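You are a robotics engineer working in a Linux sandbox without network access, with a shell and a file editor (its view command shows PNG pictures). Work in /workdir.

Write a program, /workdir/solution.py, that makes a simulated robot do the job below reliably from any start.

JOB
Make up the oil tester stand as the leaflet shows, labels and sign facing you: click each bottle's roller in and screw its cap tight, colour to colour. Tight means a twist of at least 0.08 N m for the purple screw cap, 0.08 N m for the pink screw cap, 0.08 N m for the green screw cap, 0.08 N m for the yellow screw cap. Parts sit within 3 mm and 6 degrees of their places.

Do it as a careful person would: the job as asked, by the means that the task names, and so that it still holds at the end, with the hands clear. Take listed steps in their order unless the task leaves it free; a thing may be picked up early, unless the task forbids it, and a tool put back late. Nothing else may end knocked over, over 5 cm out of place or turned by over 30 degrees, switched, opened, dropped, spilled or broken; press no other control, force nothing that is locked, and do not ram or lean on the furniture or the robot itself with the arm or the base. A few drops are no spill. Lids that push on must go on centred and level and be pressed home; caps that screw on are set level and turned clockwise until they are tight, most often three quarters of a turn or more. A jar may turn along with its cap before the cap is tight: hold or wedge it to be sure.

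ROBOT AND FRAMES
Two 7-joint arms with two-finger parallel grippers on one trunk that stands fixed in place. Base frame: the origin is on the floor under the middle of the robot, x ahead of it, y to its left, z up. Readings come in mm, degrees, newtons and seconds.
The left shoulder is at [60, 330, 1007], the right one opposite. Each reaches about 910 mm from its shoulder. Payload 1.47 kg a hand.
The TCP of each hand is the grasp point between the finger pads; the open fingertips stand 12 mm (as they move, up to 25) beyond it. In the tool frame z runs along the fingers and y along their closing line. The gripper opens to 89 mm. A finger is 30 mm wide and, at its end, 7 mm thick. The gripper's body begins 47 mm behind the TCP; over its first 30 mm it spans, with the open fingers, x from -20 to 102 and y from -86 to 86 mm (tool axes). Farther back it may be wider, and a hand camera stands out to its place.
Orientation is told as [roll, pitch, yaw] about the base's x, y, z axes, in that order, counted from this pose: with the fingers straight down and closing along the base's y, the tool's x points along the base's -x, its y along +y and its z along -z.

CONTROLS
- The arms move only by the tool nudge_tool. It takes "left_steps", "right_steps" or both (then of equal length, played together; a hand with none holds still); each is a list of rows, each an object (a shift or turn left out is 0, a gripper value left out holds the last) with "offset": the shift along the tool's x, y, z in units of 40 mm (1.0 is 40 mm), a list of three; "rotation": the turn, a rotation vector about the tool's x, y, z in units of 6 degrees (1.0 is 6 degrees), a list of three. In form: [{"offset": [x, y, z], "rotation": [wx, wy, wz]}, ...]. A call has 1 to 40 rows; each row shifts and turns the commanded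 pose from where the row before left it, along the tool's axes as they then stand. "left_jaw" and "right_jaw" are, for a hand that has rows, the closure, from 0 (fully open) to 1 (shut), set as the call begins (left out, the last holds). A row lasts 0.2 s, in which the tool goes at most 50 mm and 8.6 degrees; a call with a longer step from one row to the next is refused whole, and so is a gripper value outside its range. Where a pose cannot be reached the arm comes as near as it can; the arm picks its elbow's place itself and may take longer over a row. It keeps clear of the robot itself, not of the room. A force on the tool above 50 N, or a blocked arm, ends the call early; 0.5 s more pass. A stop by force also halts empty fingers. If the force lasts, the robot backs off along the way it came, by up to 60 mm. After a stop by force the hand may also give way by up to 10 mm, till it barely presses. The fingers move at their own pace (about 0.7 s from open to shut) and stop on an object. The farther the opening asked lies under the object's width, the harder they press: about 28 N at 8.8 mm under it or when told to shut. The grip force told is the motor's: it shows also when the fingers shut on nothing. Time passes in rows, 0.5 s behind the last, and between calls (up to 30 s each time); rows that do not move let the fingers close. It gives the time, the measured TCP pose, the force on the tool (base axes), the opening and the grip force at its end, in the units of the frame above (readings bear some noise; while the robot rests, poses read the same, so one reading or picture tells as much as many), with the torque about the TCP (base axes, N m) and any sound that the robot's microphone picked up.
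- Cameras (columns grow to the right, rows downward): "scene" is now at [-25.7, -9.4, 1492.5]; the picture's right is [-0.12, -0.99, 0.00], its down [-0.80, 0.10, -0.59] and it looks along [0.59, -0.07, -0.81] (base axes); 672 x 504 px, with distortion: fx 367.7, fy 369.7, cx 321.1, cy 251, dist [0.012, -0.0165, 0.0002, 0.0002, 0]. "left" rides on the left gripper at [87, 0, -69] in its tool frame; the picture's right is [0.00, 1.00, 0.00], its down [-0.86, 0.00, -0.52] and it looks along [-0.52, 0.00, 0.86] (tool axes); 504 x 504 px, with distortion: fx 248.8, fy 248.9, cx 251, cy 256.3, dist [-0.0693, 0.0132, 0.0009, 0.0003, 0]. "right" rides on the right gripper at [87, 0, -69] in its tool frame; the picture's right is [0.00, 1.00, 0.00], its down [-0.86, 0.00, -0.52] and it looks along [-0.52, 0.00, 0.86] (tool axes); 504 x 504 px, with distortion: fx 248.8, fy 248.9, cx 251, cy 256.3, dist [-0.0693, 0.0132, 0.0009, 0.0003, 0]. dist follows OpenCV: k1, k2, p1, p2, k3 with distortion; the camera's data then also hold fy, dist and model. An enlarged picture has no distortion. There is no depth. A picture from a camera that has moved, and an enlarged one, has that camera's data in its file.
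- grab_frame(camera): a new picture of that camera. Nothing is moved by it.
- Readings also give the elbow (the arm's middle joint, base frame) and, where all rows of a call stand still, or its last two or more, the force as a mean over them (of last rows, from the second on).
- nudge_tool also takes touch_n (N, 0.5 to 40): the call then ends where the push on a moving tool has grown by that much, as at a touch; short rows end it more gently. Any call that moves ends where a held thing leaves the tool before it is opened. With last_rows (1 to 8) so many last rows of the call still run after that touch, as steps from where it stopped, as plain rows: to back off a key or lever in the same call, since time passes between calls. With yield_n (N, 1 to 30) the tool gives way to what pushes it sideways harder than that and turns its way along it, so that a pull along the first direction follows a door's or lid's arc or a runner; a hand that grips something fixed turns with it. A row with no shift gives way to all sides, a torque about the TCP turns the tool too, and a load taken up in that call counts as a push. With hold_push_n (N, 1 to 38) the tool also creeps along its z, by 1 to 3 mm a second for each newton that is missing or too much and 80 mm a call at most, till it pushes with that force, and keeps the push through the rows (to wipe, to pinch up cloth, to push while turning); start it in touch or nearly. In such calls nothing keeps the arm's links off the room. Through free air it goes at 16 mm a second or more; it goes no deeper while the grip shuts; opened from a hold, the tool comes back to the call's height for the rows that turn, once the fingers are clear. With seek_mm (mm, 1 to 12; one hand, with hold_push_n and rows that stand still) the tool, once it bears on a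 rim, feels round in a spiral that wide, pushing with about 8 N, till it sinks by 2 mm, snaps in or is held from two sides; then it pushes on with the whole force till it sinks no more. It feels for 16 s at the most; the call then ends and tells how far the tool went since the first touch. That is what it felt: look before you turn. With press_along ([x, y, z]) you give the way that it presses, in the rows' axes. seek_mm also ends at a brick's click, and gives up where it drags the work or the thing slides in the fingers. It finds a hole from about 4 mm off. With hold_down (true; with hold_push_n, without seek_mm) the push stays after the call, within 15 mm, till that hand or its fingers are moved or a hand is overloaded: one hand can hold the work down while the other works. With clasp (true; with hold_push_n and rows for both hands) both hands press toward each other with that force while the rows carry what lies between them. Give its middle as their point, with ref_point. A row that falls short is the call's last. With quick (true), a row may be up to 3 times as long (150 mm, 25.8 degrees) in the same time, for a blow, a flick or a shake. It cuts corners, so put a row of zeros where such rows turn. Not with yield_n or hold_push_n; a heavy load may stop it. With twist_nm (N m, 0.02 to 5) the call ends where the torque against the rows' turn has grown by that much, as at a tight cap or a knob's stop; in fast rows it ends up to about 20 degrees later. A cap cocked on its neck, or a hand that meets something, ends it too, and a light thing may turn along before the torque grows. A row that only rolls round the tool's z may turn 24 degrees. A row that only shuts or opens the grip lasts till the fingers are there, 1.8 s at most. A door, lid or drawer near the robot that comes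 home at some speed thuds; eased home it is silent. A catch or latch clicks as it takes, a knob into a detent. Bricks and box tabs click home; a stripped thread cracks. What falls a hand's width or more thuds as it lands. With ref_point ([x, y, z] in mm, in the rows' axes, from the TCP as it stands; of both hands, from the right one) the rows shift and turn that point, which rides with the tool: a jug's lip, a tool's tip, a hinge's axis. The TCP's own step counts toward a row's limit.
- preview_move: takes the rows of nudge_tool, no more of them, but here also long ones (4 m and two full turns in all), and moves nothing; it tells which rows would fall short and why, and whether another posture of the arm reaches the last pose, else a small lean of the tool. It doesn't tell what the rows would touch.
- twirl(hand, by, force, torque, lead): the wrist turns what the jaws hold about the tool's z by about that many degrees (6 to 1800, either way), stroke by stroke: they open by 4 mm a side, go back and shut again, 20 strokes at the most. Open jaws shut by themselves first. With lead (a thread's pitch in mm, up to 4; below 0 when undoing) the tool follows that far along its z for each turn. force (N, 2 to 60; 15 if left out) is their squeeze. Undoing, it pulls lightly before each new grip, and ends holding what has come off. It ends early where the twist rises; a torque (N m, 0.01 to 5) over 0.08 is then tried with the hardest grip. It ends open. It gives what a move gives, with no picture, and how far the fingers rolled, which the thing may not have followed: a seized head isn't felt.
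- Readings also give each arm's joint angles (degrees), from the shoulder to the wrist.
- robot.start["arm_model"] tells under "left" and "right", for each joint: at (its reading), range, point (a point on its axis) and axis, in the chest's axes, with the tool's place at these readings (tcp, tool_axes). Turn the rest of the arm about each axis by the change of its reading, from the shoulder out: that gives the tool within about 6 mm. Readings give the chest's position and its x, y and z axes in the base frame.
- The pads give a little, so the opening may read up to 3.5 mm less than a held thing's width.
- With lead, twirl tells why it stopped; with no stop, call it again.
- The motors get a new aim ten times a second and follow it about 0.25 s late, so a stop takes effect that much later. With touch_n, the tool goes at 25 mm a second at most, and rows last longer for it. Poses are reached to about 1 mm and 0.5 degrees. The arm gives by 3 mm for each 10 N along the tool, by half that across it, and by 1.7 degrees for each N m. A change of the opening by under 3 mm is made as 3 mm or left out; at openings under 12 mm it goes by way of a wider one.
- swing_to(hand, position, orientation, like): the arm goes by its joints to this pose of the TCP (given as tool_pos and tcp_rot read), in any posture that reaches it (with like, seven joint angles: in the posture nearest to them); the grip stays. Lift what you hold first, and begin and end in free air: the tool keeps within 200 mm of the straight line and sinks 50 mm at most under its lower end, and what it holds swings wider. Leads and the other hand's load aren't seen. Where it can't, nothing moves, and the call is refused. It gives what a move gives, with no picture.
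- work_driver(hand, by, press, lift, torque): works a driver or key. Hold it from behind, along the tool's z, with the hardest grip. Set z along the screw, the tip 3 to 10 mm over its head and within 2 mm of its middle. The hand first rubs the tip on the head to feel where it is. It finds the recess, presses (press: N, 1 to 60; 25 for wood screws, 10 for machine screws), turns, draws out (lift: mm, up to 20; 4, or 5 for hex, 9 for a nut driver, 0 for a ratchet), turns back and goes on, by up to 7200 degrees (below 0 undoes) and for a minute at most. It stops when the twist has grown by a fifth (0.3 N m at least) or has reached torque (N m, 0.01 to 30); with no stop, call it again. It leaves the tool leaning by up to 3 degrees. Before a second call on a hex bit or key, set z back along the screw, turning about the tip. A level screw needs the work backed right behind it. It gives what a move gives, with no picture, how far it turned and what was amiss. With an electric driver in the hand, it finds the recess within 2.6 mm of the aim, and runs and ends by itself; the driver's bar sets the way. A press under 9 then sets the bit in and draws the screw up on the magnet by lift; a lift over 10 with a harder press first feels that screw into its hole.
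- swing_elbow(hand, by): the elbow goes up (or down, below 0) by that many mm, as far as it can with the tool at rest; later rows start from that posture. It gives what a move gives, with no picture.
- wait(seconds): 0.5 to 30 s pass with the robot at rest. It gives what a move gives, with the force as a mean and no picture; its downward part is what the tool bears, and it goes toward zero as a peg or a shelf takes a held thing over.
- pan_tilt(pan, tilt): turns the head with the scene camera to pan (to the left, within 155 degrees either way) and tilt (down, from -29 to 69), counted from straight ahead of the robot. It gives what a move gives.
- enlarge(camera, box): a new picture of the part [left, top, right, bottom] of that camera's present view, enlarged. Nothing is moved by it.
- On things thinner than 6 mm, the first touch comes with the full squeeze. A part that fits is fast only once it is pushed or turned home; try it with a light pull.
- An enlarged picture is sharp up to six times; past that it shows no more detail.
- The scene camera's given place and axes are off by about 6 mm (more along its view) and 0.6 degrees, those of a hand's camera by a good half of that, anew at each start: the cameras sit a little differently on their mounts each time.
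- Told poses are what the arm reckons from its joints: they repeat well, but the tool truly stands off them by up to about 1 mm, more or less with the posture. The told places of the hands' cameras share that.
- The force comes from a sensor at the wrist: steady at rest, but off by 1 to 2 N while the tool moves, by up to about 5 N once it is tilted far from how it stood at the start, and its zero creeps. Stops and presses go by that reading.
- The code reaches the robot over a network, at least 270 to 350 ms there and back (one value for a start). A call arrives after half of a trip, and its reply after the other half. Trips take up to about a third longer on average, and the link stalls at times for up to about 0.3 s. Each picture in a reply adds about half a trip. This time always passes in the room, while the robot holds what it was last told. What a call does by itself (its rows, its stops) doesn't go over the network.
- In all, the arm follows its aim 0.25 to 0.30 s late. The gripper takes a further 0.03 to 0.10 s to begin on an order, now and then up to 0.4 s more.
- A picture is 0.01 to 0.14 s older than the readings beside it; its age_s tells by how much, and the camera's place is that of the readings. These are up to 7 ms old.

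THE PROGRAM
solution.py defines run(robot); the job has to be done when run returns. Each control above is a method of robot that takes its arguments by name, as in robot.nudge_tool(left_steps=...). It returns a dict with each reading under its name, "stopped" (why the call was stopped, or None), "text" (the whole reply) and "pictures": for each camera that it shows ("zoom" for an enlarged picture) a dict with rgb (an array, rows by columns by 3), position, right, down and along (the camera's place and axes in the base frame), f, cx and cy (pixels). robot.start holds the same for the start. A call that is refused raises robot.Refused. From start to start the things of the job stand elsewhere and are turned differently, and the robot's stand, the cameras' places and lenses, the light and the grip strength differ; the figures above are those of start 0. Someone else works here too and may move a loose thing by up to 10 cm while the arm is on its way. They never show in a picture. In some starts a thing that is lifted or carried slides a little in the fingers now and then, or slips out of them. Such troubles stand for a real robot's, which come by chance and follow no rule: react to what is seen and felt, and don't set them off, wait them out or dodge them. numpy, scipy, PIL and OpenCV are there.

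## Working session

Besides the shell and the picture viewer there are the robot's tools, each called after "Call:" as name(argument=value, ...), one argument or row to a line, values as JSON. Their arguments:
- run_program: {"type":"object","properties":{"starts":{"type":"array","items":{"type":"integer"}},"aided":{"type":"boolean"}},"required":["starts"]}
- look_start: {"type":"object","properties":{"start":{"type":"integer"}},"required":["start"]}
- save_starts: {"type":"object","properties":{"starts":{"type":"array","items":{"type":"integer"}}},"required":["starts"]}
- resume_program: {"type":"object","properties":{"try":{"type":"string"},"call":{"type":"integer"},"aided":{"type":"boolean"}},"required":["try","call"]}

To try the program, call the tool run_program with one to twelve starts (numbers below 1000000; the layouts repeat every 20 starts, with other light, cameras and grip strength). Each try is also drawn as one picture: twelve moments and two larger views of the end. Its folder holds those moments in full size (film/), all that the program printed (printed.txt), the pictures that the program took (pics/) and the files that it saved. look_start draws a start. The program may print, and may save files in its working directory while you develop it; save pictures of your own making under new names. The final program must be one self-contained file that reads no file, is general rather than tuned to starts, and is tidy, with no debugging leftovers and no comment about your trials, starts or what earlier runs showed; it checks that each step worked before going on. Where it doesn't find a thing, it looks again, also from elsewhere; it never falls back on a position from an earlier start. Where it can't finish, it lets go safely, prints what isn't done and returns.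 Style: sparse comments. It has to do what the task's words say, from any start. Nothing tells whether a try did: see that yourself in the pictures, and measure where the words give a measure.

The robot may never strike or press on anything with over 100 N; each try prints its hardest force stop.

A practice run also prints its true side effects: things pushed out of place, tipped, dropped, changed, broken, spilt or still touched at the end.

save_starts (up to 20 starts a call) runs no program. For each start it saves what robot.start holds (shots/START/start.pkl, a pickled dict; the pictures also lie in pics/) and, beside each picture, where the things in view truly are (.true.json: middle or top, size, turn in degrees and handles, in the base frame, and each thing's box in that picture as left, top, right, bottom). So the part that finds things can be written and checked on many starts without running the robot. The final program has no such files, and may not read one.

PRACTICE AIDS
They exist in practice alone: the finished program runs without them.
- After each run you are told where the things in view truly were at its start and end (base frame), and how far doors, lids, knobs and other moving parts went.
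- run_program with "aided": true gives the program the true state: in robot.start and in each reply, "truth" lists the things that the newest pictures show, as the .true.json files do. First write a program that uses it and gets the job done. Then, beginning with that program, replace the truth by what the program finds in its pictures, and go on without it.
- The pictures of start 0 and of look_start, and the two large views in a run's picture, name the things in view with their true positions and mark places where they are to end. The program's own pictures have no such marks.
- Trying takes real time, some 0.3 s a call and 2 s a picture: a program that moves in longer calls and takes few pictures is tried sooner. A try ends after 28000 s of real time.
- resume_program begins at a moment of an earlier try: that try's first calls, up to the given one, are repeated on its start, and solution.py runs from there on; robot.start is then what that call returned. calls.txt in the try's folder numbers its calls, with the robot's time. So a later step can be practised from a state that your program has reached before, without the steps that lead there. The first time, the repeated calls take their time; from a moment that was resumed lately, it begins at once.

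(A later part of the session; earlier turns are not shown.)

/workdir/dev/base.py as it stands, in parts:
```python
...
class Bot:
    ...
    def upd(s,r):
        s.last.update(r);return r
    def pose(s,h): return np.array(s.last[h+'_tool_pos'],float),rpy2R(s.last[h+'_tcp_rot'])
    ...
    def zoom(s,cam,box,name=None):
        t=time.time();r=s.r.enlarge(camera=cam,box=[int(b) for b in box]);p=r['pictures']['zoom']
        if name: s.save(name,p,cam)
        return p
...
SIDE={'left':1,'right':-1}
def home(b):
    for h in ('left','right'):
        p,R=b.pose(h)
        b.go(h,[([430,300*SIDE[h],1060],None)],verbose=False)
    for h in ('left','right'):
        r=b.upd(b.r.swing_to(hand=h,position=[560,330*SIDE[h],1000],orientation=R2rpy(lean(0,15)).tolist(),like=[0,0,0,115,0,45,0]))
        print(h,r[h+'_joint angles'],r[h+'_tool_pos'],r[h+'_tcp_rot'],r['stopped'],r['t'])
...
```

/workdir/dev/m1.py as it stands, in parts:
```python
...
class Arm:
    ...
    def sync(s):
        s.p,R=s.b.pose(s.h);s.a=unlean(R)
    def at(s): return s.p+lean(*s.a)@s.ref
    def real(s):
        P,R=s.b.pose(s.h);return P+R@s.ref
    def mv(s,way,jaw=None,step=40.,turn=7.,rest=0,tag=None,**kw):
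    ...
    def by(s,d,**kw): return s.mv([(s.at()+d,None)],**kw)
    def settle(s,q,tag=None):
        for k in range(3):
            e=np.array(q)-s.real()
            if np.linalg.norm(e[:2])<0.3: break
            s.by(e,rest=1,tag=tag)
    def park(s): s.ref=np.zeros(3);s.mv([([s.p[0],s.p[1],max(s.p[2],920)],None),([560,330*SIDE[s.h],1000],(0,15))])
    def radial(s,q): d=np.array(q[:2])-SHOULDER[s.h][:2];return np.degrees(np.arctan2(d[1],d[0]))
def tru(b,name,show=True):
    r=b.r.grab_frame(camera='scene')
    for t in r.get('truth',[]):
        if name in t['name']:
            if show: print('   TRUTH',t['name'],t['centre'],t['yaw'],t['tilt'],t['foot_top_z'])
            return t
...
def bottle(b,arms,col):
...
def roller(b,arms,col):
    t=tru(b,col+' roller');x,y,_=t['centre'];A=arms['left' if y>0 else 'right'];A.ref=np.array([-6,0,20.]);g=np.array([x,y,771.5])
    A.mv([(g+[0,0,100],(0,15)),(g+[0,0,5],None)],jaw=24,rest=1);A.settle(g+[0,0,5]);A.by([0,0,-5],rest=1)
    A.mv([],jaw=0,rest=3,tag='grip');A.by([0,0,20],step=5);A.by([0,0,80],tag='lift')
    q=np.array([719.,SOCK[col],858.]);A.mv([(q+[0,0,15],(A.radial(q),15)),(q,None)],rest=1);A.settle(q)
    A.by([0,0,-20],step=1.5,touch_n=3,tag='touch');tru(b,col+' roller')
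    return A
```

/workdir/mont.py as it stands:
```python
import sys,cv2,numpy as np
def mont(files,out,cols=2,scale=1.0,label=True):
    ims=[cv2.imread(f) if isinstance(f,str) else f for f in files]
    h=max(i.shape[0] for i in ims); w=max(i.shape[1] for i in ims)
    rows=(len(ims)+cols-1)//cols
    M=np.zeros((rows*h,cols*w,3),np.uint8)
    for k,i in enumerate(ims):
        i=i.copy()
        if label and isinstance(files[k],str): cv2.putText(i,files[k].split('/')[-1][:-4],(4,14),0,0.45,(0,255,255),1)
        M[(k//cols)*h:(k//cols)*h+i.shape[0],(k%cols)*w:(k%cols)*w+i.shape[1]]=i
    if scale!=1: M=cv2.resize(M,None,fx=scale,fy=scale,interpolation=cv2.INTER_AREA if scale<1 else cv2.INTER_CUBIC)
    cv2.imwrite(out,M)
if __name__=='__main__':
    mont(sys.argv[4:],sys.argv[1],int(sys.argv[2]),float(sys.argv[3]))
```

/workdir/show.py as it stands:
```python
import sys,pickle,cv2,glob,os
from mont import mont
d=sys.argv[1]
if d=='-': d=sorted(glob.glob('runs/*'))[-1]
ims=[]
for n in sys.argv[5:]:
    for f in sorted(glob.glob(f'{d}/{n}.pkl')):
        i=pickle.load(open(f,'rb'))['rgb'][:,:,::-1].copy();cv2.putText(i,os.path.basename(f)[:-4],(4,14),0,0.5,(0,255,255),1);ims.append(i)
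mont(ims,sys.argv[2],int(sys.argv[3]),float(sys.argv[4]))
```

Call:
run_program(
  starts=[1,2,3],
  aided=true,
)

```text
start 1: the program ran to its end; ended at 77 s after 44 calls; force stops 0; side effects: none; picture: runs/014_start1/film.png
truly, at the start (base frame, mm): calm blend bottle middle [732.0, -200.0, 787.0], turned -76.0 degrees; love blend bottle middle [735.0, -275.0, 787.0], turned -112.0 degrees; luck blend bottle middle [732.0, 220.0, 787.0], turned -99.0 degrees; joy blend bottle middle [735.0, 295.0, 787.0], turned -63.0 degrees; oil sign middle [809.0, 255.0, 813.0], turned -90.0 degrees; scent strip holder middle [802.0, -235.0, 788.0], turned 0.0 degrees; purple roller middle [602.0, 225.0, 764.0], turned 0.0 degrees; purple screw cap middle [665.0, -270.0, 766.0], turned 0.0 degrees; pink roller middle [602.0, -260.0, 764.0], turned 0.0 degrees; pink screw cap middle [665.0, 220.0, 766.0], turned 0.0 degrees; green roller middle [602.0, -205.0, 764.0], turned 0.0 degrees; green screw cap middle [665.0, 290.0, 766.0], turned 0.0 degrees; yellow roller middle [602.0, 280.0, 764.0], turned 0.0 degrees; yellow screw cap middle [665.0, -200.0, 766.0], turned 0.0 degrees; door middle [0.0, -672.0, 999.0], turned to 0.0 degrees (shut 0.0, open 100.0)
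truly, at the end (base frame, mm): calm blend bottle middle [731.0, -199.0, 787.0], turned -76.0 degrees; love blend bottle middle [735.0, -274.0, 787.0], turned -112.0 degrees; luck blend bottle middle [732.0, 220.0, 787.0], turned -99.0 degrees; joy blend bottle middle [735.0, 294.0, 787.0], turned -63.0 degrees; oil sign middle [809.0, 255.0, 813.0], turned -90.0 degrees; scent strip holder middle [802.0, -235.0, 788.0], turned 0.0 degrees; purple roller middle [602.0, 225.0, 764.0], turned 0.0 degrees; purple screw cap middle [665.0, -270.0, 766.0], turned 0.0 degrees; pink roller middle [602.0, -260.0, 764.0], turned 0.0 degrees; pink screw cap middle [665.0, 220.0, 766.0], turned 0.0 degrees; green roller middle [602.0, -205.0, 764.0], turned 0.0 degrees; green screw cap middle [665.0, 290.0, 766.0], turned 0.0 degrees; yellow roller middle [602.0, 280.0, 764.0], turned 0.0 degrees; yellow screw cap middle [665.0, -200.0, 766.0], turned 0.0 degrees; moon t-shirt middle [785.0, 531.0, 775.0], its own corners (two of the hem, then the upper outer ends) [[810.0, 471.0, 741.0], [763.0, 522.0, 741.0], [797.0, 635.0, 742.0], [825.0, 555.0, 741.0]], the middle of its top edge [806.0, 547.0, 817.0], 17% lying open; oil work board middle [702.0, 10.0, 753.0], turned -90.0 degrees
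truly, parts that move: door turns from 0 (shut) to 100 (open) degrees: 0 at the start, 0 to 0 on the way, 0 at the end
yellow 19.9 26.0 26.0 28.2 
   TRUTH joy blend bottle [734.0, 294.0, 882.0] -63.0 0 [844.0, 920.0]
green 35.8 26.0 26.0 27.9 
   TRUTH luck blend bottle [732.0, 220.0, 882.0] -99.0 0 [844.0, 920.0]
pink 52.6 26.0 26.0 28.4 
   TRUTH love blend bottle [736.0, -274.0, 882.0] -112.0 0 [844.0, 920.0]
purple 68.9 26.0 26.0 27.8 
   TRUTH calm blend bottle [731.0, -199.0, 882.0] -76.0 1 [843.0, 920.0]

start 2: the program ran to its end; ended at 78 s after 44 calls; force stops 0; side effects: none; picture: runs/014_start2/film.png
truly, at the start (base frame, mm): calm blend bottle middle [732.0, -200.0, 787.0], turned -76.0 degrees; love blend bottle middle [735.0, -275.0, 787.0], turned -112.0 degrees; luck blend bottle middle [732.0, 220.0, 787.0], turned -99.0 degrees; joy blend bottle middle [735.0, 295.0, 787.0], turned -63.0 degrees; oil sign middle [809.0, 255.0, 813.0], turned -90.0 degrees; scent strip holder middle [802.0, -235.0, 788.0], turned 0.0 degrees; purple roller middle [602.0, 225.0, 764.0], turned 0.0 degrees; purple screw cap middle [665.0, -270.0, 766.0], turned 0.0 degrees; pink roller middle [602.0, -260.0, 764.0], turned 0.0 degrees; pink screw cap middle [665.0, 220.0, 766.0], turned 0.0 degrees; green roller middle [602.0, -205.0, 764.0], turned 0.0 degrees; green screw cap middle [665.0, 290.0, 766.0], turned 0.0 degrees; yellow roller middle [602.0, 280.0, 764.0], turned 0.0 degrees; yellow screw cap middle [665.0, -200.0, 766.0], turned 0.0 degrees
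truly, at the end (base frame, mm): calm blend bottle middle [732.0, -200.0, 787.0], turned -76.0 degrees; love blend bottle middle [735.0, -275.0, 787.0], turned -112.0 degrees; luck blend bottle middle [731.0, 220.0, 787.0], turned -99.0 degrees; joy blend bottle middle [735.0, 295.0, 787.0], turned -63.0 degrees; oil sign middle [809.0, 255.0, 813.0], turned -90.0 degrees; scent strip holder middle [802.0, -235.0, 788.0], turned 0.0 degrees; purple roller middle [602.0, 225.0, 764.0], turned 0.0 degrees; purple screw cap middle [665.0, -270.0, 766.0], turned 0.0 degrees; pink roller middle [602.0, -260.0, 764.0], turned 0.0 degrees; pink screw cap middle [665.0, 220.0, 766.0], turned 0.0 degrees; green roller middle [602.0, -205.0, 764.0], turned 0.0 degrees; green screw cap middle [665.0, 290.0, 766.0], turned 0.0 degrees; yellow roller middle [602.0, 280.0, 764.0], turned 0.0 degrees; yellow screw cap middle [665.0, -200.0, 766.0], turned 0.0 degrees; moon t-shirt middle [785.0, 531.0, 775.0], its own corners (two of the hem, then the upper outer ends) [[810.0, 471.0, 741.0], [763.0, 522.0, 741.0], [797.0, 635.0, 742.0], [825.0, 555.0, 741.0]], the middle of its top edge [806.0, 547.0, 817.0], 17% lying open; oil work board middle [702.0, 10.0, 753.0], turned -90.0 degrees
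yellow 20.3 26.0 26.0 27.6 
   TRUTH joy blend bottle [734.0, 295.0, 882.0] -63.0 0 [844.0, 920.0]
green 36.9 26.0 26.0 27.9 
   TRUTH luck blend bottle [732.0, 219.0, 882.0] -99.0 0 [844.0, 920.0]
pink 53.3 26.0 26.0 27.7 
   TRUTH love blend bottle [735.0, -275.0, 882.0] -112.0 0 [844.0, 920.0]
purple 69.2 26.0 26.0 27.8 
   TRUTH calm blend bottle [732.0, -200.0, 882.0] -76.0 0 [844.0, 920.0]

start 3: the program ran to its end; ended at 74 s after 44 calls; force stops 0; side effects: none; picture: runs/014_start3/film.png
truly, at the start (base frame, mm): calm blend bottle middle [732.0, -200.0, 787.0], turned -76.0 degrees; love blend bottle middle [735.0, -275.0, 787.0], turned -112.0 degrees; luck blend bottle middle [732.0, 220.0, 787.0], turned -99.0 degrees; joy blend bottle middle [735.0, 295.0, 787.0], turned -63.0 degrees; oil sign middle [809.0, 255.0, 813.0], turned -90.0 degrees; scent strip holder middle [802.0, -235.0, 788.0], turned 0.0 degrees; purple roller middle [602.0, 225.0, 764.0], turned 0.0 degrees; purple screw cap middle [665.0, -270.0, 766.0], turned 0.0 degrees; pink roller middle [602.0, -260.0, 764.0], turned 0.0 degrees; pink screw cap middle [665.0, 220.0, 766.0], turned 0.0 degrees; green roller middle [602.0, -205.0, 764.0], turned 0.0 degrees; green screw cap middle [665.0, 290.0, 766.0], turned 0.0 degrees; yellow roller middle [602.0, 280.0, 764.0], turned 0.0 degrees; yellow screw cap middle [665.0, -200.0, 766.0], turned 0.0 degrees; oil work board middle [702.0, 10.0, 753.0], turned -90.0 degrees; tester stand middle [737.0, 10.0, 764.0], turned -90.0 degrees
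truly, at the end (base frame, mm): calm blend bottle middle [732.0, -201.0, 787.0], turned -76.0 degrees; love blend bottle middle [735.0, -276.0, 787.0], turned -112.0 degrees; luck blend bottle middle [732.0, 221.0, 787.0], turned -99.0 degrees; joy blend bottle middle [734.0, 296.0, 787.0], turned -63.0 degrees; oil sign middle [809.0, 255.0, 813.0], turned -90.0 degrees; scent strip holder middle [802.0, -235.0, 788.0], turned 0.0 degrees; purple roller middle [602.0, 225.0, 764.0], turned 0.0 degrees; purple screw cap middle [665.0, -270.0, 766.0], turned 0.0 degrees; pink roller middle [602.0, -260.0, 764.0], turned 0.0 degrees; pink screw cap middle [665.0, 220.0, 766.0], turned 0.0 degrees; green roller middle [602.0, -205.0, 764.0], turned 0.0 degrees; green screw cap middle [665.0, 290.0, 766.0], turned 0.0 degrees; yellow roller middle [602.0, 280.0, 764.0], turned 0.0 degrees; yellow screw cap middle [665.0, -200.0, 766.0], turned 0.0 degrees; moon t-shirt middle [785.0, 531.0, 775.0], its own corners (two of the hem, then the upper outer ends) [[810.0, 471.0, 741.0], [763.0, 522.0, 741.0], [797.0, 635.0, 742.0], [825.0, 555.0, 741.0]], the middle of its top edge [806.0, 547.0, 817.0], 17% lying open; oil work board middle [702.0, 10.0, 753.0], turned -90.0 degrees
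yellow 19.5 25.9 25.9 23.8 
   TRUTH joy blend bottle [734.0, 295.0, 882.0] -63.0 0 [844.0, 920.0]
green 35.1 25.9 25.9 23.8 
   TRUTH luck blend bottle [732.0, 221.0, 882.0] -99.0 0 [844.0, 920.0]
pink 50.7 25.9 25.9 24.0 
   TRUTH love blend bottle [735.0, -276.0, 883.0] -112.0 0 [845.0, 921.0]
purple 66.4 25.9 25.9 24.3 
   TRUTH calm blend bottle [732.0, -200.0, 882.0] -76.0 0 [844.0, 920.0]
```

```bash
cd /workdir && cat > dev/e7.py <<'E'
def run(robot):
    b=Bot(robot);home(b);arms={h:Arm(b,h) for h in SIDE}
    bottle(b,arms,'yellow');A=roller(b,arms,'yellow')
    A.by([0,0,-20],step=1,touch_n=20,tag='press');tru(b,'yellow roller')
    A.by([0,0,8],step=2,rest=2,tag='pull');tru(b,'yellow roller');tru(b,'joy')
E
cat dev/base.py dev/m1.py dev/e7.py | grep -v "^        print(h,r\[h" > solution.py
```

```text
(no output)
```

Call:
run_program(
  starts=[1],
  aided=true,
)

```text
start 1: the program ran to its end; ended at 68 s after 36 calls; force stops 0; side effects: oils roller3 is still touched; picture: runs/015_start1/film.png
truly, at the start (base frame, mm): calm blend bottle middle [732.0, -200.0, 787.0], turned -76.0 degrees; love blend bottle middle [735.0, -275.0, 787.0], turned -112.0 degrees; luck blend bottle middle [732.0, 220.0, 787.0], turned -99.0 degrees; joy blend bottle middle [735.0, 295.0, 787.0], turned -63.0 degrees; oil sign middle [809.0, 255.0, 813.0], turned -90.0 degrees; scent strip holder middle [802.0, -235.0, 788.0], turned 0.0 degrees; purple roller middle [602.0, 225.0, 764.0], turned 0.0 degrees; purple screw cap middle [665.0, -270.0, 766.0], turned 0.0 degrees; pink roller middle [602.0, -260.0, 764.0], turned 0.0 degrees; pink screw cap middle [665.0, 220.0, 766.0], turned 0.0 degrees; green roller middle [602.0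, -205.0, 764.0], turned 0.0 degrees; green screw cap middle [665.0, 290.0, 766.0], turned 0.0 degrees; yellow roller middle [602.0, 280.0, 764.0], turned 0.0 degrees; yellow screw cap middle [665.0, -200.0, 766.0], turned 0.0 degrees; door middle [0.0, -672.0, 999.0], turned to 0.0 degrees (shut 0.0, open 100.0)
truly, at the end (base frame, mm): calm blend bottle middle [732.0, -200.0, 787.0], turned -76.0 degrees; love blend bottle middle [735.0, -275.0, 787.0], turned -112.0 degrees; luck blend bottle middle [732.0, 220.0, 787.0], turned -99.0 degrees; joy blend bottle middle [720.0, -50.0, 797.0], turned -90.0 degrees; oil sign middle [809.0, 255.0, 813.0], turned -90.0 degrees; scent strip holder middle [802.0, -235.0, 788.0], turned 0.0 degrees; purple roller middle [602.0, 225.0, 764.0], turned 0.0 degrees; purple screw cap middle [665.0, -270.0, 766.0], turned 0.0 degrees; pink roller middle [602.0, -260.0, 764.0], turned 0.0 degrees; pink screw cap middle [665.0, 220.0, 766.0], turned 0.0 degrees; green roller middle [602.0, -205.0, 764.0], turned 0.0 degrees; green screw cap middle [665.0, 290.0, 766.0], turned 0.0 degrees; yellow roller middle [720.0, -50.0, 839.0], turned -30.0 degrees; yellow screw cap middle [665.0, -200.0, 766.0], turned 0.0 degrees; tester stand middle [737.0, 10.0, 764.0], turned -90.0 degrees; oil work board middle [702.0, 10.0, 753.0], turned -90.0 degrees
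truly, parts that move: door turns from 0 (shut) to 100 (open) degrees: 0 at the start, 0 to 0 on the way, 0 at the end
   TRUTH joy blend bottle [735.0, 295.0, 787.0] -63.0 0 [749.0, 825.0]
l lift t20.1 ref[734.7 294.6 898.5] e[-0.3 -0.4  0.5] a[26.8 31.  -0.2] F[-0.1 -0.3  0. ] T[0.01 0.04 0.02] w26.0  
l seat t30.6 ref[719.1 -49.2 812.8] e[ 0.1 -0.5  0. ] a[ 0.1 31.   0.1] F[ 0.7 -0.1  0.3] T[0.01 0.07 0.02] w26.0 in row 12 (left hand): the force on the tool changed by as much as  
   TRUTH joy blend bottle [719.0, -49.0, 797.0] -90.0 0 [759.0, 835.0]
   TRUTH yellow roller [602.0, 280.0, 764.0] 0.0 0 [753.0, 776.0]
l grip t44.8 ref[602.3 280.3 772.2] e[-0.3 -0.5 -0.1] a[-0.  15.  -0.1] F[-0.1  0.   0.2] T[ 0.   -0.01  0.  ] w14.9  
l lift t48.2 ref[602.5 280.4 872.2] e[-0.1 -0.4 -0.1] a[-0.  15.  -0.1] F[-0.3 -0.1 -0.1] T[ 0.01 -0.05  0.  ] w14.9  
l touch t58.3 ref[719.4 -48.9 847.2] e[ 0.3 -0.4  0. ] a[-30.1  15.1   0.2] F[ 0.2 -0.2  0.6] T[ 0.04 -0.01  0.01] w14.9 in row 11 (left hand): the force on the tool changed by as much as  
   TRUTH yellow roller [719.0, -49.0, 840.0] -30.0 0 [828.0, 851.0]
l press t63.8 ref[721.  -50.  845.8] e[ 1.5 -1.2 18.6] a[-30.2  16.3   0.1] F[-2.5  1.8 19.1] T[ 0.05  0.11 -0.03] w14.9  ['heard: snap']
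   TRUTH yellow roller [720.0, -50.0, 838.0] -30.0 1 [827.0, 850.0]
l pull t66.5 ref[720.7 -49.8 845.8] e[ 1.3 -1.1 10.6] a[-30.1  16.    0.2] F[-0.8  0.7 11.3] T[ 0.03  0.01 -0.01] w14.9  
   TRUTH yellow roller [720.0, -50.0, 839.0] -30.0 1 [827.0, 850.0]
   TRUTH joy blend bottle [720.0, -50.0, 797.0] -90.0 0 [759.0, 835.0]
```

```bash
cd /workdir; tail -9 runs/015_start1/calls.txt; cat > dev/e7.py <<'E'
def run(robot):
    b=Bot(robot);arms={h:Arm(b,h) for h in SIDE};A=arms['left'];A.sync();A.ref=np.array([-6,0,20.]);q=A.at()
    for k in range(10):
        r=A.by([0,0,-2],step=1,rest=1,tag='p')
        if 'heard' in r['text']: print({k:v for k,v in r.items() if 'hear' in k});break
    A.mv([(q+[0,0,-1],None)],step=3,rest=1,tag='back');A.mv([],jaw=28,rest=3);A.by([0,0,40]);A.park();tru(b,'yellow roller')
    t=tru(b,'yellow screw');x,y,_=t['centre'];A=arms['right'];A.ref=np.array([0,0,12.]);g=np.array([x,y,773.])
    A.mv([(g+[0,0,100],(0,15)),(g+[0,0,25],None)],jaw=36,rest=1);A.settle(g+[0,0,25]);A.by([0,0,-25],step=10,rest=1)
    A.mv([],jaw=0,rest=3,tag='grip');A.by([0,0,30],step=10);A.by([0,0,90],tag='lift');tru(b,'yellow screw')
    q=np.array([719.,-49,880.]);y0=A.radial(q);A.mv([(q+[0,0,13],(y0+60,15)),(q,None)],rest=1);A.settle(q,tag='settle');tru(b,'yellow screw')
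    b.zoom('scene',[240,150,320,210],'s1');b.zoom('right',[126,180,378,432],'h1')
    A.by([0,0,-40],step=2,touch_n=3,tag='touch');tru(b,'yellow screw')
    b.zoom('scene',[240,150,320,210],'s2');b.zoom('right',[126,180,378,432],'h2')
E
cat dev/base.py dev/m1.py dev/e7.py | grep -v "^        print(h,r\[h" > solution.py
```

```text
28 53.9 s nudge_tool
29 55.2 s nudge_tool
30 58.3 s nudge_tool
31 58.7 s grab_frame
32 63.8 s nudge_tool
33 64.2 s grab_frame
34 66.5 s nudge_tool
35 66.8 s grab_frame
36 67.3 s grab_frame
```

Call:
resume_program(
  try="015_start1",
  call=30,
  aided=true,
)

```text
start 1: the program ran to its end; ended at 110 s after 34 calls; force stops 0; side effects: oils cap3 is still touched; picture: runs/016_start1/film.png
truly, at the start (base frame, mm): calm blend bottle middle [732.0, -200.0, 787.0], turned -76.0 degrees; love blend bottle middle [735.0, -275.0, 787.0], turned -112.0 degrees; luck blend bottle middle [732.0, 220.0, 787.0], turned -99.0 degrees; joy blend bottle middle [735.0, 295.0, 787.0], turned -63.0 degrees; oil sign middle [809.0, 255.0, 813.0], turned -90.0 degrees; scent strip holder middle [802.0, -235.0, 788.0], turned 0.0 degrees; purple roller middle [602.0, 225.0, 764.0], turned 0.0 degrees; purple screw cap middle [665.0, -270.0, 766.0], turned 0.0 degrees; pink roller middle [602.0, -260.0, 764.0], turned 0.0 degrees; pink screw cap middle [665.0, 220.0, 766.0], turned 0.0 degrees; green roller middle [602.0, -205.0, 764.0], turned 0.0 degrees; green screw cap middle [665.0, 290.0, 766.0], turned 0.0 degrees; yellow roller middle [602.0, 280.0, 764.0], turned 0.0 degrees; yellow screw cap middle [665.0, -200.0, 766.0], turned 0.0 degrees; door middle [0.0, -672.0, 999.0], turned to 0.0 degrees (shut 0.0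, open 100.0)
truly, at the end (base frame, mm): calm blend bottle middle [732.0, -200.0, 787.0], turned -76.0 degrees; love blend bottle middle [735.0, -275.0, 787.0], turned -112.0 degrees; luck blend bottle middle [732.0, 220.0, 787.0], turned -99.0 degrees; joy blend bottle middle [719.0, -49.0, 797.0], turned -90.0 degrees; oil sign middle [809.0, 255.0, 813.0], turned -90.0 degrees; scent strip holder middle [802.0, -235.0, 788.0], turned 0.0 degrees; purple roller middle [602.0, 225.0, 764.0], turned 0.0 degrees; purple screw cap middle [665.0, -270.0, 766.0], turned 0.0 degrees; pink roller middle [602.0, -260.0, 764.0], turned 0.0 degrees; pink screw cap middle [665.0, 220.0, 766.0], turned 0.0 degrees; green roller middle [602.0, -205.0, 764.0], turned 0.0 degrees; green screw cap middle [665.0, 290.0, 766.0], turned 0.0 degrees; yellow roller middle [719.0, -49.0, 839.0], turned -30.0 degrees; yellow screw cap middle [719.0, -49.0, 845.0], turned 83.0 degrees; tester stand middle [737.0, 10.0, 764.0], turned -90.0 degrees; oil work board middle [702.0, 10.0, 753.0], turned -90.0 degrees
truly, parts that move: door turns from 0 (shut) to 100 (open) degrees: 0 at the start, 0 to 0 on the way, 0 at the end
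l p t59.9 ref[719.4 -49.4 847.2] e[ 0.  -0.1  1.9] a[-30.1  15.2   0.2] F[0.  0.2 2.8] T[0.02 0.   0.  ] w14.9  
l p t61.4 ref[719.  -49.1 847.2] e[-0.4  0.2  3.9] a[-30.2  15.4   0.1] F[ 0.5 -0.4  3.8] T[-0.01 -0.03  0.  ] w14.9  
l p t62.9 ref[719.4 -49.4 847.1] e[-0.1 -0.1  5.8] a[-30.1  15.5   0.2] F[-0.2  0.5  5.9] T[0.02 0.   0.  ] w14.9  
l p t64.4 ref[719.6 -49.6 847.1] e[ 0.1 -0.2  7.8] a[-30.2  15.6   0.1] F[-0.7  0.2  7.6] T[0.01 0.01 0.  ] w14.9  
l p t65.9 ref[720.  -49.8 847. ] e[ 0.5 -0.4  9.7] a[-30.2  15.7   0.1] F[-1.2  0.4  9.5] T[0.03 0.04 0.  ] w14.9  
l p t67.4 ref[720.4 -49.7 846.9] e[ 0.8 -0.3 11.6] a[-30.   15.9   0.2] F[-1.   0.9 11.2] T[0.04 0.03 0.  ] w14.9  
l p t68.9 ref[720.6 -49.9 846.8] e[ 1.  -0.5 13.5] a[-30.   15.9   0.2] F[-1.7  1.3 13.3] T[0.06 0.06 0.  ] w14.9  
l p t70.4 ref[720.9 -49.9 846. ] e[ 1.3 -0.5 14.7] a[-30.1  16.    0.1] F[-2.7  2.1 15.5] T[ 0.06  0.09 -0.01] w14.9  ['heard: snap']
{'heard': 'snap'}
l back t72.6 ref[718.6 -48.5 846.2] e[-0.8  0.8 -0.1] a[-30.2  15.3   0.1] F[ 0.9 -0.6  2.1] T[-0.07 -0.04 -0.02] w14.9  
   TRUTH yellow roller [719.0, -49.0, 839.0] -30.0 0 [827.0, 850.0]
   TRUTH yellow screw cap [665.0, -200.0, 766.0] 0.0 0 [749.0, 782.0]
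r grip t90.7 ref[ 666.  -200.2  774. ] e[ 0.4 -0.9  0.4] a[ 0.1 14.9 -0.1] F[-0.1  0.   0.1] T[ 0.   -0.02 -0.01] w22.9  
r lift t93.9 ref[ 665.1 -199.6  894.5] e[-0.5 -0.3  0.9] a[-0.  14.9 -0.1] F[-0.1 -0.1 -0.7] T[ 0.02 -0.04  0.  ] w22.9  
   TRUTH yellow screw cap [665.0, -199.0, 886.0] 0.0 1 [869.0, 903.0]
r settle t99.4 ref[719.  -49.7 880.5] e[ 0.  -1.1 -0.3] a[82.9 14.8 -0.3] F[-0.1  0.3  0.2] T[-0.07 -0.02  0.  ] w22.9  
r settle t100.7 ref[718.6 -48.7 879.4] e[-0.4 -0.8 -0.9] a[82.9 14.7 -0.2] F[-0.3 -0.1 -0.1] T[ 0.   -0.04 -0.01] w22.9  
r settle t102.0 ref[718.8 -48.7 880.7] e[-0.5 -0.4 -0.2] a[82.9 14.8 -0.3] F[0.1 0.  0. ] T[ 0.    0.   -0.01] w22.9  
   TRUTH yellow screw cap [718.0, -49.0, 873.0] 83.0 0 [856.0, 889.0]
r touch t107.8 ref[719.5 -48.9 852.8] e[ 0.2 -0.6  0. ] a[82.9 14.8 -0.3] F[-0.2 -0.1  0.4] T[ 0.01 -0.02 -0.01] w22.9 in row 17 (right hand): the force on the tool changed by as much as 
   TRUTH yellow screw cap [719.0, -49.0, 845.0] 83.0 0 [828.0, 862.0]
```

```bash
cd /workdir; tail -4 runs/016_start1/calls.txt; cat > dev/e7.py <<'E'
def run(robot):
    b=Bot(robot);A=Arm(b,'right');A.sync();A.ref=np.array([0,0,12.]);q=A.at();y0=A.a[0];q[:2]=[719,-49]
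    for k in range(5):
        A.mv([(q+[0,0,-2.5],None)],step=1,rest=1,tag='push')
        for j in range(4):
            r=A.mv([(None,(A.a[0]-30,15))],turn=5,twist_nm=0.12,tag='turn')
            if r['stopped']: print(r['stopped']);break
        tru(b,'yellow screw');q[2]=A.real()[2]
        if r['stopped']: break
        A.mv([(q,None)],rest=1);A.mv([],jaw=32,rest=2);A.mv([(None,(y0,15))],turn=8,rest=1);A.mv([],jaw=0,rest=3,tag='grip');tru(b,'yellow screw')
    tru(b,'joy')
E
cat dev/base.py dev/m1.py dev/e7.py | grep -v "^        print(h,r\[h" > solution.py; python3 show.py - /tmp/a.png 4 0.6 s1 h1 s2 h2
```

```text
61 107.8 s nudge_tool
62 108.2 s grab_frame
63 108.7 s enlarge
64 109.3 s enlarge
```

View /tmp/a.png

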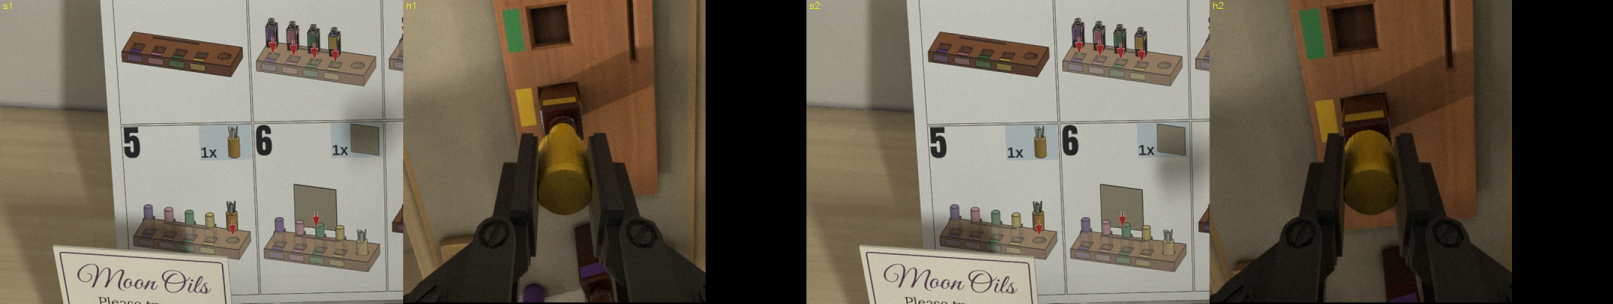

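Call:
resume_program(
  try="016_start1",
  call=61,
  aided=true,
)

```text
start 1: the program ran to its end; ended at 209 s after 56 calls; force stops 0; side effects: oils cap3 is still touched; picture: runs/017_start1/film.png
truly, at the start (base frame, mm): calm blend bottle middle [732.0, -200.0, 787.0], turned -76.0 degrees; love blend bottle middle [735.0, -275.0, 787.0], turned -112.0 degrees; luck blend bottle middle [732.0, 220.0, 787.0], turned -99.0 degrees; joy blend bottle middle [735.0, 295.0, 787.0], turned -63.0 degrees; oil sign middle [809.0, 255.0, 813.0], turned -90.0 degrees; scent strip holder middle [802.0, -235.0, 788.0], turned 0.0 degrees; purple roller middle [602.0, 225.0, 764.0], turned 0.0 degrees; purple screw cap middle [665.0, -270.0, 766.0], turned 0.0 degrees; pink roller middle [602.0, -260.0, 764.0], turned 0.0 degrees; pink screw cap middle [665.0, 220.0, 766.0], turned 0.0 degrees; green roller middle [602.0, -205.0, 764.0], turned 0.0 degrees; green screw cap middle [665.0, 290.0, 766.0], turned 0.0 degrees; yellow roller middle [602.0, 280.0, 764.0], turned 0.0 degrees; yellow screw cap middle [665.0, -200.0, 766.0], turned 0.0 degrees; door middle [0.0, -672.0, 999.0], turned to 0.0 degrees (shut 0.0, open 100.0)
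truly, at the end (base frame, mm): calm blend bottle middle [732.0, -200.0, 787.0], turned -76.0 degrees; love blend bottle middle [735.0, -275.0, 787.0], turned -112.0 degrees; luck blend bottle middle [732.0, 220.0, 787.0], turned -99.0 degrees; joy blend bottle middle [716.0, -49.0, 797.0], turned -90.0 degrees; oil sign middle [809.0, 255.0, 813.0], turned -90.0 degrees; scent strip holder middle [802.0, -235.0, 788.0], turned 0.0 degrees; purple screw cap middle [665.0, -270.0, 766.0], turned 0.0 degrees; pink roller middle [602.0, -260.0, 764.0], turned 0.0 degrees; pink screw cap middle [665.0, 220.0, 766.0], turned 0.0 degrees; green roller middle [602.0, -205.0, 764.0], turned 0.0 degrees; green screw cap middle [665.0, 290.0, 766.0], turned 0.0 degrees; yellow roller middle [715.0, -49.0, 839.0], turned -30.0 degrees; yellow screw cap middle [715.0, -49.0, 840.0], turned -160.0 degrees; tester stand middle [736.0, 10.0, 764.0], turned -90.0 degrees; oil work board middle [702.0, 10.0, 753.0], turned -90.0 degrees; oil stand leaflet middle [1036.0, 113.0, 873.0], turned -82.0 degrees
truly, parts that move: door turns from 0 (shut) to 100 (open) degrees: 0 at the start, 0 to 0 on the way, 0 at the end
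.1  2.4] a[53.1 15.3 -0.1] F[ 2.9 -0.1  1.5] T[ 0.11 -0.29  0.01] w23.2  
r turn t153.7 ref[718.7 -48.4 850.7] e[-0.4  0.5  2.4] a[23.3 15.6  0.1] F[ 3.1 -0.5  2.3] T[-0.02 -0.17  0.02] w23.2  
r turn t155.8 ref[718.  -48.6 850.7] e[-1.   0.4  2.4] a[-7.1 15.1  0.1] F[ 2.6 -1.   1.7] T[ 0.01 -0.22  0.02] w22.9  
r turn t157.9 ref[717.9 -48.2 850.7] e[-1.1  0.8  2.4] a[-36.8  15.1  -0.1] F[ 2.1 -1.1  2.6] T[ 0.   -0.22  0.03] w22.9  
   TRUTH yellow screw cap [716.0, -47.0, 842.0] 82.0 2 [825.0, 859.0]
r grip t167.1 ref[716.9 -47.3 850.3] e[-2.1  1.7 -0.4] a[83.  15.1 -0.1] F[ 1.9 -0.2 -0.4] T[-0.01 -0.21 -0.03] w22.9  
   TRUTH yellow screw cap [717.0, -49.0, 842.0] 82.0 1 [825.0, 859.0]
r push t169.3 ref[716.8 -46.9 850.3] e[-2.2  2.1  2.1] a[83.  15.  -0.2] F[ 2.  -1.4  2.3] T[-0.1  -0.15 -0.01] w22.9  
r turn t171.4 ref[717.6 -47.1 850.2] e[-1.5  1.8  2. ] a[53.3 15.6 -0.3] F[ 3.6 -0.6  1.6] T[ 0.01 -0.31  0.  ] w22.9  
r turn t173.6 ref[718.6 -47.7 850.1] e[-0.4  1.3  1.9] a[23.2 15.3 -0.1] F[ 3.5 -1.4  1.4] T[-0.06 -0.38  0.01] w22.9  
r turn t175.7 ref[717.8 -48.2 850. ] e[-1.3  0.8  1.8] a[-6.5 15.5 -0.1] F[ 2.5 -2.2  2.4] T[-0.07 -0.38  0.04] w22.9  
r turn t177.8 ref[717.3 -47.6 850.1] e[-1.7  1.4  1.9] a[-36.7  15.3   0. ] F[ 1.5 -3.2  2.5] T[-0.22 -0.23  0.01] w22.9  
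   TRUTH yellow screw cap [715.0, -46.0, 841.0] -38.0 3 [824.0, 859.0]
r grip t186.9 ref[715.9 -46.2 850.3] e[-3.1  2.8  0.2] a[83.1 15.  -0.2] F[ 1.7 -0.6 -0.1] T[ 0.02 -0.29 -0.05] w23.6  
   TRUTH yellow screw cap [715.0, -49.0, 841.0] -38.0 2 [824.0, 858.0]
r push t189.2 ref[715.9 -46.2 850.2] e[-3.1  2.8  2.6] a[83.1 15.1 -0.2] F[ 1.2 -0.6  3.3] T[-0.01 -0.23 -0.06] w23.6  
r turn t191.5 ref[717.1 -46.4 850.1] e[-2.   2.5  2.5] a[53.2 15.7 -0.2] F[ 2.7 -1.2  3. ] T[ 0.   -0.32 -0.01] w23.6  
r turn t193.7 ref[717.3 -47.9 850. ] e[-1.7  1.   2.4] a[23.3 15.3  0.1] F[ 3.  -1.9  3.6] T[-0.08 -0.3   0.01] w23.2  
r turn t196.0 ref[716.4 -47.9 850.3] e[-2.6  1.1  2.7] a[-7.  15.2  0.1] F[ 2.9 -3.   3.8] T[-0.05 -0.26  0.03] w23.2  
r turn t198.2 ref[716.4 -47.2 850.2] e[-2.6  1.8  2.6] a[-36.8  15.   -0.1] F[ 1.7 -1.9  3.9] T[-0.09 -0.22  0.02] w23.2  
   TRUTH yellow screw cap [714.0, -45.0, 841.0] -159.0 4 [823.0, 858.0]
r grip t207.3 ref[715.3 -46.9 850.5] e[-3.8  2.1  0.3] a[83.2 15.2 -0.4] F[ 2.1 -0.4 -0.3] T[-0.05 -0.28 -0.02] w23.2  
   TRUTH yellow screw cap [715.0, -49.0, 840.0] -160.0 2 [823.0, 857.0]
   TRUTH joy blend bottle [716.0, -49.0, 797.0] -90.0 2 [759.0, 836.0]
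```

```bash
cd /workdir && head -18 runs/017_start1/printed.txt | cut -c1-200; tail -3 runs/017_start1/calls.txt
```

```text
r push t109.5 ref[719.2 -48.7 852.6] e[0.1 0.3 2.5] a[82.9 14.8 -0.5] F[ 0.7 -0.3  2.6] T[ 0.03 -0.07 -0.02] w22.9  
r turn t111.8 ref[719.5 -49.4 852.3] e[ 0.5 -0.4  2.2] a[53.2 15.  -0.1] F[ 1.  -0.7  2.5] T[-0.01 -0.19  0.01] w22.9  
r turn t114.0 ref[719.5 -49.4 852.1] e[ 0.5 -0.4  2. ] a[23.  14.9 -0.2] F[ 1.2 -0.8  2.3] T[-0.03 -0.23  0.03] w22.9  
r turn t116.0 ref[719.1 -49.5 852. ] e[ 0.1 -0.5  1.9] a[-6.7 15.2 -0.1] F[ 0.6 -0.9  3.1] T[-0.07 -0.13  0.02] w22.9  
r turn t118.2 ref[719.1 -49.8 851.8] e[ 0.1 -0.8  1.7] a[-37.1  15.1   0. ] F[ 0.3 -0.5  3.6] T[-0.04 -0.12  0.04] w22.9  
   TRUTH yellow screw cap [718.0, -49.0, 844.0] -37.0 0 [827.0, 861.0]
r grip t127.4 ref[718.  -48.7 851.8] e[-1.   0.3 -0. ] a[82.9 15.   0. ] F[-0.2 -0.2  0. ] T[ 0.03 -0.07 -0.02] w23.2  
   TRUTH yellow screw cap [718.0, -48.0, 844.0] -37.0 1 [827.0, 861.0]
r push t129.6 ref[718.2 -48.7 851.7] e[-0.8  0.3  2.4] a[82.9 15.   0. ] F[-0.8 -0.5  2.6] T[ 0.02  0.01 -0.02] w23.2  
r turn t131.7 ref[718.5 -48.8 851.5] e[-0.5  0.2  2.2] a[52.9 15.3  0.1] F[ 0.3 -1.5  2.9] T[ 0.01 -0.06  0.  ] w23.2  
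r turn t133.9 ref[719.1 -48.5 851.3] e[0.1 0.4 2. ] a[23.1 15.1  0.2] F[ 2.  -0.8  2.5] T[-0.02 -0.15  0.01] w23.2  
r turn t135.9 ref[719.1 -49.  851. ] e[ 0.1 -0.1  1.7] a[-7.  15.   0.3] F[ 1.  -0.5  3.1] T[-0.05 -0.14  0.  ] w23.2  
r turn t138.0 ref[718.9 -48.9 850.8] e[-0.1  0.1  1.5] a[-37.   15.1   0.1] F[ 1.5 -1.7  3.6] T[-0.01 -0.14  0.02] w22.9  
   TRUTH yellow screw cap [718.0, -48.0, 843.0] -157.0 0 [826.0, 860.0]
r grip t147.2 ref[717.5 -47.6 851.1] e[-1.5  1.4  0.3] a[83.2 15.1 -0.1] F[ 1.1  0.3 -0.3] T[-0.04 -0.06  0.  ] w23.2  
   TRUTH yellow screw cap [717.0, -49.0, 843.0] -157.0 1 [826.0, 860.0]
r push t149.4 ref[717.7 -47.7 850.8] e[-1.3  1.3  2.5] a[83.1 15.1 -0.2] F[ 1.  -0.4  3.3] T[ 0.   -0.03  0.01] w23.2  
r turn t151.6 ref[718.  -47.9 850.7] e[-1.   1.1  2.4] a[53.1 15.3 -0.1] F[ 2.9 -0.1  1.5] T[ 0.11 -0.29  0.01] w23.2  
115 207.3 s nudge_tool
116 207.6 s grab_frame
117 208.2 s grab_frame
```

```bash
cd /workdir && cat > dev/e7.py <<'E'
def run(robot):
    b=Bot(robot);home(b);A=Arm(b,'right');A.ref=np.array([0,0,12.]);q=np.array([719,-49,852.]);y0=83
    A.mv([(q+[0,0,50],(y0,15)),(q,None)],rest=2,tag='start')
    for name,kw,jaw in (('plain',{},0),('twist',{'twist_nm':0.12},0),('jaw',{},1)):
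        for k in range(3):
            A.mv([(None,(y0-120,15))],turn=5,tag=name+' end' if k==2 else None,**kw)
            if jaw: A.mv([],jaw=32,rest=2)
            A.mv([(None,(y0,15))],turn=8,rest=1)
            if jaw: A.mv([],jaw=20,rest=2)
            A.mv([],rest=1,tag=name)
    for k in range(3):
        A.by([0,0,-20],step=1,tag='down');A.by([0,0,20],step=20,tag='up')
E
cat dev/base.py dev/m1.py dev/e7.py | grep -v "^        print(h,r\[h" > solution.py
```

```text
(no output)
```

Call:
run_program(
  starts=[1],
  aided=true,
)

```text
start 1: the program ran to its end; ended at 146 s after 44 calls; force stops 0; side effects: none; picture: runs/018_start1/film.png
truly, at the start (base frame, mm): calm blend bottle middle [732.0, -200.0, 787.0], turned -76.0 degrees; love blend bottle middle [735.0, -275.0, 787.0], turned -112.0 degrees; luck blend bottle middle [732.0, 220.0, 787.0], turned -99.0 degrees; joy blend bottle middle [735.0, 295.0, 787.0], turned -63.0 degrees; oil sign middle [809.0, 255.0, 813.0], turned -90.0 degrees; scent strip holder middle [802.0, -235.0, 788.0], turned 0.0 degrees; purple roller middle [602.0, 225.0, 764.0], turned 0.0 degrees; purple screw cap middle [665.0, -270.0, 766.0], turned 0.0 degrees; pink roller middle [602.0, -260.0, 764.0], turned 0.0 degrees; pink screw cap middle [665.0, 220.0, 766.0], turned 0.0 degrees; green roller middle [602.0, -205.0, 764.0], turned 0.0 degrees; green screw cap middle [665.0, 290.0, 766.0], turned 0.0 degrees; yellow roller middle [602.0, 280.0, 764.0], turned 0.0 degrees; yellow screw cap middle [665.0, -200.0, 766.0], turned 0.0 degrees; door middle [0.0, -672.0, 999.0], turned to 0.0 degrees (shut 0.0, open 100.0)
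truly, at the end (base frame, mm): calm blend bottle middle [732.0, -200.0, 787.0], turned -76.0 degrees; love blend bottle middle [735.0, -275.0, 787.0], turned -112.0 degrees; luck blend bottle middle [732.0, 220.0, 787.0], turned -99.0 degrees; joy blend bottle middle [735.0, 295.0, 787.0], turned -63.0 degrees; oil sign middle [809.0, 255.0, 813.0], turned -90.0 degrees; scent strip holder middle [802.0, -235.0, 788.0], turned 0.0 degrees; purple roller middle [602.0, 225.0, 764.0], turned 0.0 degrees; purple screw cap middle [665.0, -270.0, 766.0], turned 0.0 degrees; pink roller middle [602.0, -260.0, 764.0], turned 0.0 degrees; pink screw cap middle [665.0, 220.0, 766.0], turned 0.0 degrees; green roller middle [602.0, -205.0, 764.0], turned 0.0 degrees; green screw cap middle [665.0, 290.0, 766.0], turned 0.0 degrees; yellow roller middle [602.0, 280.0, 764.0], turned 0.0 degrees; yellow screw cap middle [665.0, -200.0, 766.0], turned 0.0 degrees; tester stand middle [737.0, 10.0, 764.0], turned -90.0 degrees; oil work board middle [702.0, 10.0, 753.0], turned -90.0 degrees
truly, parts that move: door turns from 0 (shut) to 100 (open) degrees: 0 at the start, 0 to 0 on the way, 0 at the end
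r start t15.7 ref[719.  -49.4 851.4] e[-0.  -0.4 -0.6] a[82.9 15.  -0.2] F[ 0.  -0.2  0.2] T[ 0.03 -0.01  0.  ] w88.7  
r plain t26.8 ref[717.9 -48.7 851.9] e[-1.1  0.3 -0.1] a[82.7 15.  -0.2] F[-0.2  0.1 -0.3] T[ 0.   -0.01 -0.01] w88.7  
r plain t37.7 ref[717.1 -48.1 851.9] e[-1.9  0.9 -0.1] a[83.1 15.1  0.1] F[0.2 0.2 0.2] T[-0.03  0.02  0.  ] w88.7  
r plain end t43.4 ref[716.5 -47.2 852.6] e[-2.5  1.7  0.6] a[-37.   15.    0.3] F[ 0.1 -0.2  0.1] T[0.06 0.   0.  ] w88.7  
r plain t48.6 ref[715.6 -47.5 851.9] e[-3.4  1.5 -0.1] a[83.1 15.  -0.1] F[ 0.  -0.1 -0.3] T[ 0.02 -0.01 -0.01] w88.7  
r twist t59.6 ref[715.1 -46.6 851.9] e[-3.9  2.3 -0.1] a[83.  15.5  0.1] F[-0.3 -0.3 -0.1] T[ 0.04 -0.05 -0.02] w88.7  
r twist t70.5 ref[713.8 -45.9 852. ] e[-5.1  3.1  0. ] a[83.2 15.2  0.4] F[ 0.2 -0.2  0. ] T[0.04 0.03 0.01] w88.7  
r twist end t76.3 ref[714.  -45.4 851.6] e[-5.   3.5 -0.4] a[-36.6  14.6   0.3] F[ 0.  -0.1 -0.1] T[ 0.02 -0.01  0.  ] w88.7  
r twist t81.5 ref[713.5 -45.1 852.2] e[-5.4  3.9  0.2] a[83.3 15.3  0.2] F[-0.1  0.   0.3] T[-0.02 -0.02  0.  ] w88.7  
r jaw t95.7 ref[712.4 -44.8 852. ] e[-6.6  4.2  0. ] a[83.2 15.3  0.1] F[ 0.2  0.  -0.2] T[-0.01  0.03  0.  ] w19.5  
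r jaw t109.8 ref[711.3 -43.5 851.8] e[-7.7  5.4 -0.2] a[83.3 15.5  0.1] F[-0.4  0.  -0.2] T[ 0.   -0.06 -0.01] w19.5  
r jaw end t115.5 ref[711.2 -43.1 851.7] e[-7.8  5.7 -0.3] a[-36.6  14.6   0.6] F[-0.1 -0.1 -0.3] T[ 0.01 -0.02  0.01] w19.5  
r jaw t123.9 ref[710.6 -42.7 852. ] e[-8.3  6.2  0. ] a[83.3 15.5  0.3] F[ 0.  -0.3 -0.1] T[ 0.05 -0.01  0.  ] w19.5  
r down t129.0 ref[710.1 -43.4 830.9] e[-8.8  5.5 -1.1] a[83.3 15.5  0.3] F[ 0.  -0.1  0.1] T[ 0.   -0.02  0.  ] w19.5  
r up t130.9 ref[710.2 -44.  850.1] e[-8.7  4.9 -1.9] a[83.3 15.5  0.3] F[-0.3 -0.3 -0.2] T[ 0.04 -0.06 -0.02] w19.5  
r down t136.6 ref[709.8 -43.6 830.4] e[-9.1  5.3 -1.6] a[83.3 15.5  0.3] F[-0.3 -0.2 -0.1] T[ 0.04 -0.05 -0.02] w19.5  
r up t138.6 ref[709.7 -44.1 849. ] e[-9.2  4.8 -3. ] a[83.3 15.5  0.3] F[-0.2 -0.3 -0.2] T[ 0.06 -0.03 -0.01] w19.5  
r down t144.3 ref[710.  -44.4 828.8] e[-8.9  4.5 -3.2] a[83.3 15.5  0.3] F[-0.4 -0.1  0.3] T[ 0.   -0.06 -0.02] w19.5  
r up t145.5 ref[709.6 -44.7 847.5] e[-9.3  4.2 -4.5] a[83.3 15.4  0.4] F[-0.3 -0.1 -0.7] T[ 0.03 -0.05 -0.01] w19.5
```

```bash
cd /workdir && cat > dev/e7.py <<'E'
def run(robot):
    b=Bot(robot);home(b)
    def go(rows,tag):
        p,R=b.pose('right');r=b.upd(robot.nudge_tool(right_steps=rows));r=b.upd(robot.wait(seconds=1));P,Q=b.pose('right')
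        print(tag,(R.T@(P-p)).round(1),Rot.from_matrix(R.T@Q).as_rotvec(degrees=True).round(1))
    o=lambda x,y,z:{'offset':[x/40,y/40,z/40]}
    for d in (0.1,0.25,0.5,0.77,1,2):
        go([o(0,0,d)]*40,'40x%g'%d);go([o(0,0,-d*20)]*2,' back')
    go([o(0,0,20),o(0,0,-20)]*10,'zig')
    go([o(0,0.3,1)]*40,'40x(.3,1)');go([o(0,-6,-20)]*2,' back')
    w=lambda x:{'rotation':[0,0,x/6]}
    for d in (0.1,0.33,1):
        go([w(d)]*40,'rot 40x%g'%d);go([w(-d*8)]*5,' back')
E
cat dev/base.py dev/m1.py dev/e7.py | grep -v "^        print(h,r\[h" > solution.py
```

```text
(no output)
```

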